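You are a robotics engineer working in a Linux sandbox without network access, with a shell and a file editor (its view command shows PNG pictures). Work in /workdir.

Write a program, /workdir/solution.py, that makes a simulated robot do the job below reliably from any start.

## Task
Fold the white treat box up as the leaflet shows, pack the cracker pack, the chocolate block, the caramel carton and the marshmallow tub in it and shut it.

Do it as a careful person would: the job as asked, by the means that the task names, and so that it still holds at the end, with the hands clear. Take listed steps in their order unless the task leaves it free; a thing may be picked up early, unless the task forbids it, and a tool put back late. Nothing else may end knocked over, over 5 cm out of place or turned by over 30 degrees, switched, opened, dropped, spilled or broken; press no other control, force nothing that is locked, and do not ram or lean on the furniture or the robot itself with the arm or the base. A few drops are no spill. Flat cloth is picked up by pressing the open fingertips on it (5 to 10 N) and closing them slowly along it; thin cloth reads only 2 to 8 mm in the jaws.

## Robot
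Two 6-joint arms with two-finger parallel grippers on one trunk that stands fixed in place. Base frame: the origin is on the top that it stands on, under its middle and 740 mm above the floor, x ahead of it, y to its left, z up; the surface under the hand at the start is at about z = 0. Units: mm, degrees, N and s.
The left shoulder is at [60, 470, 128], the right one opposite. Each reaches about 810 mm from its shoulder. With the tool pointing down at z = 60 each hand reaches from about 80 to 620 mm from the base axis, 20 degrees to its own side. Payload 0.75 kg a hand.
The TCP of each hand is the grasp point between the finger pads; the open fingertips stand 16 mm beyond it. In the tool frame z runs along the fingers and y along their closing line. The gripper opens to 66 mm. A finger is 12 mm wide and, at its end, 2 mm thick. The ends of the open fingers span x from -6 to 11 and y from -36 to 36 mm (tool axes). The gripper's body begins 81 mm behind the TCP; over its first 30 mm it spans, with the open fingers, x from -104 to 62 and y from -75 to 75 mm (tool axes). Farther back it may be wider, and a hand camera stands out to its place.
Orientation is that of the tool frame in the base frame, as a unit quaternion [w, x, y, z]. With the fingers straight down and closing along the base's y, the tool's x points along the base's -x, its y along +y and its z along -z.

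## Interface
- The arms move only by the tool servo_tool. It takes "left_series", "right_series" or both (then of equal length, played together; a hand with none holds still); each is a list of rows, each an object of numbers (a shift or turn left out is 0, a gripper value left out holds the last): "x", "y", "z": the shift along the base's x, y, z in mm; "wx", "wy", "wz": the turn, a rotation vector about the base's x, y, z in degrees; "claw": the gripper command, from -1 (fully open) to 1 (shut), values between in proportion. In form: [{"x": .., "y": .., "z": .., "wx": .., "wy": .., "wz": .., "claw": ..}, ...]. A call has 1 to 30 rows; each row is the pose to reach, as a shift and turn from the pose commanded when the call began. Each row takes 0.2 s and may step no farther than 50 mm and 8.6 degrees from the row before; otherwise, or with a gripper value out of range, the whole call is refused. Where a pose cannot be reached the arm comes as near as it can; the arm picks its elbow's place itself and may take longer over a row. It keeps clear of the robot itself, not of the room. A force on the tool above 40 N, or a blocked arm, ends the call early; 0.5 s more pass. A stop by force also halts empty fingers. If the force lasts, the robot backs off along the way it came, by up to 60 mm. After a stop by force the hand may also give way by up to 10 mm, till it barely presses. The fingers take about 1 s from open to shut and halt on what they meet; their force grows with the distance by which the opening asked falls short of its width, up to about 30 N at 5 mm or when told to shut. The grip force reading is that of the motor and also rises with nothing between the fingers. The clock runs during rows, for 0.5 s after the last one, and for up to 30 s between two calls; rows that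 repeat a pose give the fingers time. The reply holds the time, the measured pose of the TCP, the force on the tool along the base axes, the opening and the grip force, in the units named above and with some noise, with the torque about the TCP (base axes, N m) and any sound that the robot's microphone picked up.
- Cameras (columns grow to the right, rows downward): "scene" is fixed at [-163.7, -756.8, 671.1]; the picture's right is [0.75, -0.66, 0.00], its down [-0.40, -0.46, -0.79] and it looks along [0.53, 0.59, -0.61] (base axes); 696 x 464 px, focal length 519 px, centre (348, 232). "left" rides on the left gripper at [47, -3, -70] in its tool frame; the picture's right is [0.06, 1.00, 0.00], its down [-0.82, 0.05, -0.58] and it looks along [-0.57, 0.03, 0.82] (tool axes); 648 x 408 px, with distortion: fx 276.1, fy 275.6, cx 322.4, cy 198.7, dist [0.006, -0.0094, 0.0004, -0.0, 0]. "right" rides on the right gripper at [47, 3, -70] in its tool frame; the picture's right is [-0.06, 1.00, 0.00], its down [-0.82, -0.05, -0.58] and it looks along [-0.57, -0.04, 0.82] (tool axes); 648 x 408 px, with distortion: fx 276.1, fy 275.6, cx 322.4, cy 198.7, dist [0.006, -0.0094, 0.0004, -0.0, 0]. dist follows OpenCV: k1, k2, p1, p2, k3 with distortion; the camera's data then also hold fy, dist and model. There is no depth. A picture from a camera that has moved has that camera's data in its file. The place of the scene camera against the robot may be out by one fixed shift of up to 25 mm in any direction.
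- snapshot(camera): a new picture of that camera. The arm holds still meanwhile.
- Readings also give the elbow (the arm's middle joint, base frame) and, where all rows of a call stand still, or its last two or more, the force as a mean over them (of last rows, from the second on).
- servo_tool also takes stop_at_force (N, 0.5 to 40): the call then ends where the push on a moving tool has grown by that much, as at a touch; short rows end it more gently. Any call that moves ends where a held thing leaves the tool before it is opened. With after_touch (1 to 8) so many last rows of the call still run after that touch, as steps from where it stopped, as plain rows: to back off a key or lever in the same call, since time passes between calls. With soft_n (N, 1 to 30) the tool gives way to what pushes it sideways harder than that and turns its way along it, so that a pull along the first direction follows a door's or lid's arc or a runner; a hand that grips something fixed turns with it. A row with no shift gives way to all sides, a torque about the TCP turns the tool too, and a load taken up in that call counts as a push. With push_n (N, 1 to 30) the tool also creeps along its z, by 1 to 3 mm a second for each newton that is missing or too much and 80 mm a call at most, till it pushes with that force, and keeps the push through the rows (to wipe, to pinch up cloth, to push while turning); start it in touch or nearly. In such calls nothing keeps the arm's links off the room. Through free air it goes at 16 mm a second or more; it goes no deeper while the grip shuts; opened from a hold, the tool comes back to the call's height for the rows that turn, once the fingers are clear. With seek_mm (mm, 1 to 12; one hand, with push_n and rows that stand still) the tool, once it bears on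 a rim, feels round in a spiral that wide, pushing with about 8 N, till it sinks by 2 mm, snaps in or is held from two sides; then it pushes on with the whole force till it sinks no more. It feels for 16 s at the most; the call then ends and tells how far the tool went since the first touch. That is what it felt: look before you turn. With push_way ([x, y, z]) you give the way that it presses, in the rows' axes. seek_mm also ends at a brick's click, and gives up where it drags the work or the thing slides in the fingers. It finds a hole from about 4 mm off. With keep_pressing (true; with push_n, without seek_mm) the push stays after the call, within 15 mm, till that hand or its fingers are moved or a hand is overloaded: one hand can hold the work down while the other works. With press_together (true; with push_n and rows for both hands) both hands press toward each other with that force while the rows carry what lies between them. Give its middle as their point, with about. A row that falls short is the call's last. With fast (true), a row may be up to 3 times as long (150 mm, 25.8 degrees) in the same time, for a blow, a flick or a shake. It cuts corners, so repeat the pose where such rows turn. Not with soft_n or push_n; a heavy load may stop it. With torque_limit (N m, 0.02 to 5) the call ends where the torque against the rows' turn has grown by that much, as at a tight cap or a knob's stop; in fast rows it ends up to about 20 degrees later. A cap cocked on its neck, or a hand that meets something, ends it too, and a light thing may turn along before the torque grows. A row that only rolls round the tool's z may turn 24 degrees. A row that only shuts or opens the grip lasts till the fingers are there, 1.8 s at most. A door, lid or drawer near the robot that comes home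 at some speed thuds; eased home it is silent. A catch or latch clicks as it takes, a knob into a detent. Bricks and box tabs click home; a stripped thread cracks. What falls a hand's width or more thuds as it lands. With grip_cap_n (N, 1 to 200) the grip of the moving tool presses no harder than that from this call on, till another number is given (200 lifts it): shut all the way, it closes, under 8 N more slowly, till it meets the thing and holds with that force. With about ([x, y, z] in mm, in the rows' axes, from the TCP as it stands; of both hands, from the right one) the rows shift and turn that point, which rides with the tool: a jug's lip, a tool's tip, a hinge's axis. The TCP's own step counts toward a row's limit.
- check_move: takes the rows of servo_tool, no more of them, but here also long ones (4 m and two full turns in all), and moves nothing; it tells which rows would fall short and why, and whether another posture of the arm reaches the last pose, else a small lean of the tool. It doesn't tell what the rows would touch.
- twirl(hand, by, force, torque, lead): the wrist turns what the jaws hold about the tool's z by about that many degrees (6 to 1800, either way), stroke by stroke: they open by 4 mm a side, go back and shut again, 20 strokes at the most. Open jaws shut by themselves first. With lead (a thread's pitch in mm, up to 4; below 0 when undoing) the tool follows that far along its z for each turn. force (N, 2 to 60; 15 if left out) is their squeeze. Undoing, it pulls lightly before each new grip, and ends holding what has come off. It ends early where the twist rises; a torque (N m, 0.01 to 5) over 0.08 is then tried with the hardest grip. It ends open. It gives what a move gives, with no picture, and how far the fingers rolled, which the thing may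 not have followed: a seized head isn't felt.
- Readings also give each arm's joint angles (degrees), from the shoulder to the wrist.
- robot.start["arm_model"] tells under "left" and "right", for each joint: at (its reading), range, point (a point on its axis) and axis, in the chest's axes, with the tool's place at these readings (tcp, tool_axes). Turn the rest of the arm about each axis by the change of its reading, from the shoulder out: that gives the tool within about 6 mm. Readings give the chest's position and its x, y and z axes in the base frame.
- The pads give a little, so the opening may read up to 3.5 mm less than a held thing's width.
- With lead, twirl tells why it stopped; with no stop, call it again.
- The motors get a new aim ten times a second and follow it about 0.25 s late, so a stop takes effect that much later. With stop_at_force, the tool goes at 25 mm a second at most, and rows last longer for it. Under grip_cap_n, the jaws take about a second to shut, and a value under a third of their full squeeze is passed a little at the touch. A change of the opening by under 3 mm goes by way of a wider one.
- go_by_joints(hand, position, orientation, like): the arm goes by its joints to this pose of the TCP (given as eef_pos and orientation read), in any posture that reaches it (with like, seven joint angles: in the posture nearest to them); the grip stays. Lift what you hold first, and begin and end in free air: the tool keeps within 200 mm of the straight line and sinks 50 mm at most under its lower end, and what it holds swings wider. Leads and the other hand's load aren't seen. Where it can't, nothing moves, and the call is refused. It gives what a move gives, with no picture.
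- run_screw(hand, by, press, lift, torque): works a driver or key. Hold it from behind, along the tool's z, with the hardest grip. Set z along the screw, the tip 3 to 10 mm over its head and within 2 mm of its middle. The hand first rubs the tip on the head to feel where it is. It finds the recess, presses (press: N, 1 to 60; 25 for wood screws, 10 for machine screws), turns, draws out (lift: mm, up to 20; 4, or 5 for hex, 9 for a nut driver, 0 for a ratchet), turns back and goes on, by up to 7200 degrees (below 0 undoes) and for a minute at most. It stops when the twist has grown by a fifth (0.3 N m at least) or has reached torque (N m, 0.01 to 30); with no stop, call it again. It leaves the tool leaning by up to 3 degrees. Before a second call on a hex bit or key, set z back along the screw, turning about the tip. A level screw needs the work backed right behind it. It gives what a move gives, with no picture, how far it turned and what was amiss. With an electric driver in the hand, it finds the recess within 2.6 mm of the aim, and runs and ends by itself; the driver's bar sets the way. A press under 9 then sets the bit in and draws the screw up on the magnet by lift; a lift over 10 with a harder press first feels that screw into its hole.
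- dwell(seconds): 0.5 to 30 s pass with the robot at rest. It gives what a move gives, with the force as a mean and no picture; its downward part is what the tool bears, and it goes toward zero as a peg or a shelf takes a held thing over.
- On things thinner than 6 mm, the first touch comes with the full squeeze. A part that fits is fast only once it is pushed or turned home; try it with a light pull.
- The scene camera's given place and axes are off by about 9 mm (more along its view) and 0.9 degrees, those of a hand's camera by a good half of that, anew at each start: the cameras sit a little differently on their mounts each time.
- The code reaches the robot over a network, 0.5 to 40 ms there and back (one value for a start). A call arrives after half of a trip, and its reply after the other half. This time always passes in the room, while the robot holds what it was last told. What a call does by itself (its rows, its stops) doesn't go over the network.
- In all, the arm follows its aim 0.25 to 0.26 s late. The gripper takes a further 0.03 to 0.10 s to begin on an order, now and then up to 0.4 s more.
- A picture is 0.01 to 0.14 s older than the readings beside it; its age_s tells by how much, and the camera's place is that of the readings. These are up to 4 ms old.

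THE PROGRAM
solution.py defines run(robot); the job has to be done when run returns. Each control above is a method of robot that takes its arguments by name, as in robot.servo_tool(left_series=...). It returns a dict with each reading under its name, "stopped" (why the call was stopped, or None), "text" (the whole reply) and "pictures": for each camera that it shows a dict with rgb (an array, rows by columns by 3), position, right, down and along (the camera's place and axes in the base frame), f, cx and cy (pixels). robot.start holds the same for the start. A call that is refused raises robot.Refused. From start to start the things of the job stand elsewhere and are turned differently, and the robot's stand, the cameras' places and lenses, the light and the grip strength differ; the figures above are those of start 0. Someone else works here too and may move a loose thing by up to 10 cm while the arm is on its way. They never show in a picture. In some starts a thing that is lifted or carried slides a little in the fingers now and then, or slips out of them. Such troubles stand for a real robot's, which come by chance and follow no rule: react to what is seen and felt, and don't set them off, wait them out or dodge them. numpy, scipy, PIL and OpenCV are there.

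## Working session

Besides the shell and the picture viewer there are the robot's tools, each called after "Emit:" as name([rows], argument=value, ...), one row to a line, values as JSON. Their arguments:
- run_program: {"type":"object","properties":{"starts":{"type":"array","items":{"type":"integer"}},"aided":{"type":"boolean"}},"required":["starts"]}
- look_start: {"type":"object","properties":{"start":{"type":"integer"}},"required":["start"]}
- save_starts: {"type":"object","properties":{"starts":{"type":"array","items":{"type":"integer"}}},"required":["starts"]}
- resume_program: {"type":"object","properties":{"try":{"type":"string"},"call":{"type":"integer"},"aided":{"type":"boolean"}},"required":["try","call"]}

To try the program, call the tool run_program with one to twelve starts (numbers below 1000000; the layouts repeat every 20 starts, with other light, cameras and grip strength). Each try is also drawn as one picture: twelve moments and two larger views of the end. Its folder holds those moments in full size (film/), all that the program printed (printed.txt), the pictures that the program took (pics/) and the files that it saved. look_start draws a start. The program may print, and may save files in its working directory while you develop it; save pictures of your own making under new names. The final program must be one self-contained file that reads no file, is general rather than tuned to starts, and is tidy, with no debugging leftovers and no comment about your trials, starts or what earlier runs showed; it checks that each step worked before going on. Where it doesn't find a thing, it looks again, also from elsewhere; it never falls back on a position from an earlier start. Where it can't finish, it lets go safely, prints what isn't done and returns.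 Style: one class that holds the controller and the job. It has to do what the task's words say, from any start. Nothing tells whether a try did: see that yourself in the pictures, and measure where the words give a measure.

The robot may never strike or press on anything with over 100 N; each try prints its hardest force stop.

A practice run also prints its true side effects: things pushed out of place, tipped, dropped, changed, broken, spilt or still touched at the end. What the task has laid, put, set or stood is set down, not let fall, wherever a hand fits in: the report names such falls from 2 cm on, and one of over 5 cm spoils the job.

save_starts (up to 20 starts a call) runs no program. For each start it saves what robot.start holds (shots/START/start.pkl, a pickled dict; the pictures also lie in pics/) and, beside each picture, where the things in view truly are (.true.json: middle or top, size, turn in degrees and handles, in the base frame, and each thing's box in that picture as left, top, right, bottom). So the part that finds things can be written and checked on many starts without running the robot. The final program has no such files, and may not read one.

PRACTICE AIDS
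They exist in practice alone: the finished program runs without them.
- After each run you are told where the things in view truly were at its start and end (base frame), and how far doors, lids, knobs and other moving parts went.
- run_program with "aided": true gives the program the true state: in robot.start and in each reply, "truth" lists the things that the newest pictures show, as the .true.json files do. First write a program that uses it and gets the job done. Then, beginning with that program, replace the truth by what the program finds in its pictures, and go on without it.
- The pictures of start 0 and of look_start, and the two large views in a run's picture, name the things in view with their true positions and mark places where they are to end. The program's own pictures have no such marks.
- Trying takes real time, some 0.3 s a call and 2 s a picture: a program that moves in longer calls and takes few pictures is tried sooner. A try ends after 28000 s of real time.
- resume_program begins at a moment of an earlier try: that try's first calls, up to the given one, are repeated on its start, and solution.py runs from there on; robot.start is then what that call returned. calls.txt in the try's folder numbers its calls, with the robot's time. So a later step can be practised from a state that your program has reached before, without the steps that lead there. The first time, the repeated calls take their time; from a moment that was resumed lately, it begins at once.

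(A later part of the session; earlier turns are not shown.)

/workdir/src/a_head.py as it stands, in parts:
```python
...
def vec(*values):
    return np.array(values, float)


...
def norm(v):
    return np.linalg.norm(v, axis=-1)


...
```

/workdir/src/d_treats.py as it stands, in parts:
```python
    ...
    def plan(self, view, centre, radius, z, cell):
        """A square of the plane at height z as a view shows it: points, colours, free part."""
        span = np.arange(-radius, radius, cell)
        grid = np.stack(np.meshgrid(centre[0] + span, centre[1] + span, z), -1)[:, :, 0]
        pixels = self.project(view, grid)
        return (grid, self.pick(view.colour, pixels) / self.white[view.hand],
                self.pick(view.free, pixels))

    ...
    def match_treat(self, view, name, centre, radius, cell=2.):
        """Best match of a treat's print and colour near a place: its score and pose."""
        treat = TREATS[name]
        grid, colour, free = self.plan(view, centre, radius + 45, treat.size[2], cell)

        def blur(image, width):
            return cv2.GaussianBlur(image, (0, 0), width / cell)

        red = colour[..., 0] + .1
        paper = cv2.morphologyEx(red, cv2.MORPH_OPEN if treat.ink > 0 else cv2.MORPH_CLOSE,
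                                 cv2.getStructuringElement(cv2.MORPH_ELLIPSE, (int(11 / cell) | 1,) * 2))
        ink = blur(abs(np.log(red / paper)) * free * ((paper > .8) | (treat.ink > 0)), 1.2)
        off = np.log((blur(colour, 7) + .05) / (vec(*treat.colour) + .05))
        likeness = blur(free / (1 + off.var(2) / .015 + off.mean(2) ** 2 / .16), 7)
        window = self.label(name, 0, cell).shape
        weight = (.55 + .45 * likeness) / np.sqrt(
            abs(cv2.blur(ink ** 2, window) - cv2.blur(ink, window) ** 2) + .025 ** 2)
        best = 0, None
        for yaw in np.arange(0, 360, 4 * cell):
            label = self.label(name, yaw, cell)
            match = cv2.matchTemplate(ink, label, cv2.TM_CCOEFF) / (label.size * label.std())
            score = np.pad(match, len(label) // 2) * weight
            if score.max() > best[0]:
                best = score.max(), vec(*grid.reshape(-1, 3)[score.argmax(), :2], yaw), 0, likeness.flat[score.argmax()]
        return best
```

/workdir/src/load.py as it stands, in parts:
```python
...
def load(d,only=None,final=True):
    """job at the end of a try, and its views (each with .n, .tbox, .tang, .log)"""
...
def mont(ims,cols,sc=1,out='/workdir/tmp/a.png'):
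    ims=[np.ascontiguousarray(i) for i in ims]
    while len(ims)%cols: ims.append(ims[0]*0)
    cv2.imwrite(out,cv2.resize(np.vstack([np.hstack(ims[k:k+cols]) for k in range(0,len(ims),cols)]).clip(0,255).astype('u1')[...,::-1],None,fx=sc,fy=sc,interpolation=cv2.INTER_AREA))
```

```bash
cd /workdir/src; python3 - <<'E'
import json,glob,pickle
names={}
for st in range(20):
    T={t['name']:t for f in glob.glob(f'/workdir/shots/{st}/pics/*.true.json') for t in json.load(open(f))['things']}
    for d in glob.glob(f'../runs/048_start{100+st}'):
        for l in pickle.load(open(d+'/log.pkl','rb')):
            for t in l.get('truth',[]): T.setdefault(t['name'],t)
    for n,t in T.items():
        if 'white treat box ' not in n or 'leaf' in n: names.setdefault(n,[]).append((st,t))
    print(st,[(n[:4],*map(int,T[n]['centre'][:2]),int(T[n]['yaw'])) for n in T if n in('cracker pack','chocolate block','caramel carton','marshmallow tub','white treat box') or 'leaf' in n and 'palm' not in n[:4]].__repr__().replace("'",'').replace(', ',','))
for n,v in names.items(): print(n,len(v),v[0][1].get('size'),v[0][1].get('centre'))
E
cat ../dev/geo.py | head -30; ls ../shots/0/pics
```

```text
0 [(whit,325,-200,-178),(crac,333,206,-112),(choc,180,76,-125),(cara,356,88,95),(mars,500,114,-9),(box ,585,-242,-87)]
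1 [(whit,153,-191,170),(crac,220,80,-123),(choc,247,212,99),(cara,362,268,-88),(mars,360,-4,-44),(box ,532,-169,-89)]
2 [(whit,235,-217,-157),(crac,438,182,121),(choc,175,133,-17),(cara,342,43,113),(mars,471,73,74),(box ,587,-285,-92)]
3 [(whit,247,-321,168),(crac,125,-3,34),(choc,401,74,-84),(cara,72,103,107),(mars,228,22,-22),(box ,530,-341,-93)]
4 [(whit,192,-269,177),(crac,263,56,-35),(choc,392,-145,-94),(cara,376,75,-71),(mars,463,136,96),(box ,595,-262,-92)]
5 [(whit,258,-138,-156),(crac,290,191,-57),(choc,301,284,168),(cara,428,179,-39),(mars,59,137,-31),(box ,592,-92,-90)]
6 [(whit,268,-225,159),(crac,148,14,56),(choc,424,17,-103),(cara,378,173,74),(mars,520,128,55),(box ,592,-226,-90)]
7 [(whit,239,-193,167),(crac,493,166,114),(choc,345,208,-172),(cara,394,36,-178),(mars,220,194,-21),(box ,584,-186,-88)]
8 [(whit,236,-295,151),(crac,85,-80,-73),(choc,109,115,-125),(cara,377,129,-163),(mars,244,28,-115),(box ,546,-262,-90)]
9 [(whit,224,-224,-171),(crac,206,66,-91),(choc,360,-8,139),(cara,190,169,-56),(mars,458,34,-50),(box ,539,-232,-88)]
10 [(whit,231,-58,179),(crac,262,212,-36),(choc,365,211,-32),(cara,356,350,-102),(mars,55,145,95)]
11 [(whit,294,-83,167),(crac,224,207,-122),(choc,102,249,-54),(cara,70,122,176),(mars,399,230,164)]
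12 [(whit,225,-224,-165),(crac,167,80,-93),(choc,296,109,-66),(cara,191,282,44),(mars,420,209,-48),(box ,542,-151,-92)]
13 [(whit,212,-245,144),(crac,200,189,137),(choc,56,149,86),(cara,145,29,-91),(mars,336,42,-37),(box ,536,-223,-86)]
14 [(whit,300,-170,145),(crac,188,26,-46),(choc,356,96,-133),(cara,194,218,3),(mars,499,60,-171),(box ,594,-227,-93)]
15 [(whit,232,-231,179),(crac,308,24,85),(choc,168,202,101),(cara,430,247,-117),(mars,356,130,36),(box ,583,-272,-91)]
16 [(whit,215,-195,151),(crac,108,135,0),(choc,365,54,-85),(cara,306,185,-73),(mars,407,207,-146),(box ,537,-152,-89)]
17 [(whit,292,-249,163),(crac,421,2,-83),(choc,429,137,55),(cara,225,62,75),(mars,310,90,168),(box ,581,-240,-90)]
18 [(whit,244,-148,160),(crac,233,145,146),(choc,481,228,-14),(cara,353,100,72),(mars,111,139,57),(box ,593,-103,-88)]
19 [(whit,228,-153,150),(crac,142,115,-90),(choc,312,176,168),(cara,506,138,88),(mars,371,49,84)]
white treat box 20 [183.0, 193.0, 3.0] [325.0, -200.0, 2.0]
cracker pack 20 [70.0, 52.0, 30.0] [333.0, 206.0, 15.0]
chocolate block 20 [74.0, 40.0, 19.0] [180.0, 76.0, 10.0]
caramel carton 20 [52.0, 46.0, 30.0] [356.0, 88.0, 15.0]
marshmallow tub 20 [54.0, 54.0, 36.0] [500.0, 114.0, 18.0]
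coconut collar 15 [70.0, 69.0, 30.0] [350.0, 340.0, 15.0]
top shoot 10 [21.0, 19.0, 45.0] [460.0, 377.0, 29.0]
palm crown 14 [86.0, 85.0, 26.0] [230.0, 340.0, 13.0]
small coconut 6 [21.0, 20.0, 28.0] [460.0, 429.0, 21.0]
small trunk ring 12 [34.0, 32.0, 16.0] [210.0, 445.0, 8.0]
medium trunk ring 13 [42.0, 40.0, 16.0] [290.0, 445.0, 8.0]
large trunk ring 11 [50.0, 48.0, 16.0] [375.0, 445.0, 8.0]
box leaflet 17 [420.0, 193.0, 265.0] [585.0, -242.0, 133.0]
coconut holder 4 [190.0, 40.0, 14.0] [410.0, 505.0, 7.0]
palm leaflet 2 [420.0, 193.0, 265.0] [547.0, 620.0, 133.0]
palm foot 1 [124.0, 124.0, 188.0] [270.0, 620.0, 94.0]
# rough hand model for offline clearance checks (tip frame)
import numpy as np
def boxpts(x0,x1,y0,y1,z0,z1,s=14):
    g=np.stack(np.meshgrid(*[np.linspace(a,b,int(abs(b-a)/s)+2) for a,b in ((x0,x1),(y0,y1),(z0,z1))],indexing='ij'),-1); m=np.ones(g.shape[:3],bool); m[1:-1,1:-1,1:-1]=0; return g[m]
BODY=np.vstack([boxpts(-32,32,-75,75,-115,-90),boxpts(32,62,-22,22,-125,-80),boxpts(-110,-32,-25,25,-160,-100),boxpts(-32,32,-35,35,-235,-115)])
def fingers(w):
    return np.array([[sx*(6+21*b/62),sy*(w/2+t*(2+20*b/62)),-b] for b in (0,10,20,30,45,62) for sx in (-1,0,1) for sy in (-1,1) for t in (0,1)])
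000_left.json
000_left.png
000_left.true.json
000_right.json
000_right.png
000_right.true.json
000_scene.json
000_scene.png
000_scene.true.json
```

```bash
cd /workdir/src; python3 - <<'E'
s=open('d_treats.py').read()
s=s.replace("off = np.log((blur(colour, 7) + .05) / (vec(*treat.colour) + .05))","off = np.log((blur(colour, 7) + .25) / (vec(*treat.colour) + .25))").replace("off.var(2) / .015 + off.mean(2) ** 2 / .16","off.var(2) / .004 + off.mean(2) ** 2 / .09").replace(", 0, likeness.flat[score.argmax()]","")
s+='''
    def spot_treat(self, name, views):
        """Poses at which a treat seems to lie in these views, the likeliest first."""
        matches = sorted((self.match_treat(view, name, view.place, 330) for view in views),
                         key=lambda match: -match[0])
        poses = []
        for score, pose in matches:
            if score > .35 and all(norm((pose - other)[:2]) > 40 for other in poses):
                poses.append(pose)
        return poses[:3]

    def bare_spots(self, views):
        """Places on the table as (x, y, distance to the nearest edge of anything)."""
        total = count = 1e-4
        for view in views:
            grid, colour, free = self.plan(view, (300, 100), 400, 0, 4)
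            edges = cv2.morphologyEx(np.log(colour + .1), cv2.MORPH_GRADIENT, np.ones((3, 3))).max(2)
            weight = cv2.erode(free, np.ones((3, 3))) * (view.place[2] / norm(grid - view.place)) ** 6
            total, count = total + weight * edges, count + weight
        gap = 4 * cv2.distanceTransform((total / count < .2).astype(np.uint8), cv2.DIST_L2, 5)
        self.dbg=total/count,gap
        return np.dstack([grid[..., :2], gap])[::3, ::3].reshape(-1, 3)
'''
open('d_treats.py','w').write(s)
E
cat > t2.py <<'E'
from load import *
D=pickle.load(open('../tmp/treats.pkl','rb')); ims=[]
for d,T,white in D:
    J,V,L=load(d); J.white=white; J.bare_spots(V[-8:]); e,g=J.dbg
    im=np.dstack([e*600]*3); im[e>.2]=(255,0,0); im[g>50,1]+=110; ims.append(im.transpose(1,0,2)[::-1,::-1])
mont(ims,6,1.1)
E
python3 t2.py
```

```text
(no output)
```

View /workdir/tmp/a.png

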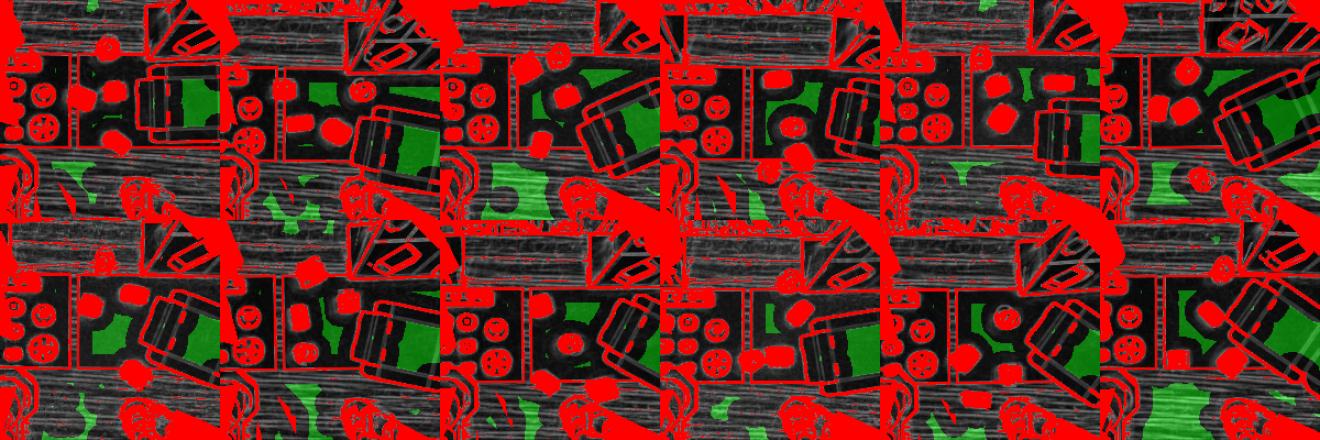

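```bash
cd /workdir/src; python3 - <<'E'
s=open('d_treats.py').read()
s=s[:s.index('    def bare_spots')]+'''    def bare_spots(self, views):
        """Places on the table as (x, y, distance to the nearest thing that stands out from it)."""
        total = count = 1e-5
        for view in views:
            grid, colour, free = self.plan(view, (300, 150), 400, 0, 4)
            weight = (free * (view.place[2] / norm(grid - view.place)) ** 8)[..., None]
            total, count = total + weight * colour, count + weight
        table = cv2.GaussianBlur(100 * np.log(total / count + .1) + 231, (0, 0), 2).astype(np.uint8)
        odd = cv2.absdiff(table, cv2.medianBlur(table, 41)).max(2)
        bare = (odd < 24) & (table.max(2) > 120)
        gap = 4 * cv2.distanceTransform(bare.astype(np.uint8), cv2.DIST_L2, 5)
        self.dbg=odd,bare,gap
        return np.dstack([grid[..., :2], gap])[::3, ::3].reshape(-1, 3)
'''
open('d_treats.py','w').write(s)
E
cat > t2.py <<'E'
from load import *
D=pickle.load(open('../tmp/treats.pkl','rb')); ims=[]
for d,T,white in D:
    J,V,L=load(d); J.white=white; J.bare_spots(V[-8:]); e,b,g=J.dbg
    im=np.dstack([e*5.]*3); im[~b]=(255,0,0); im[g>50,1]+=110; ims.append(im.transpose(1,0,2)[::-1,::-1])
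mont(ims,6,1.1)
E
python3 t2.py
```

```text
(no output)
```

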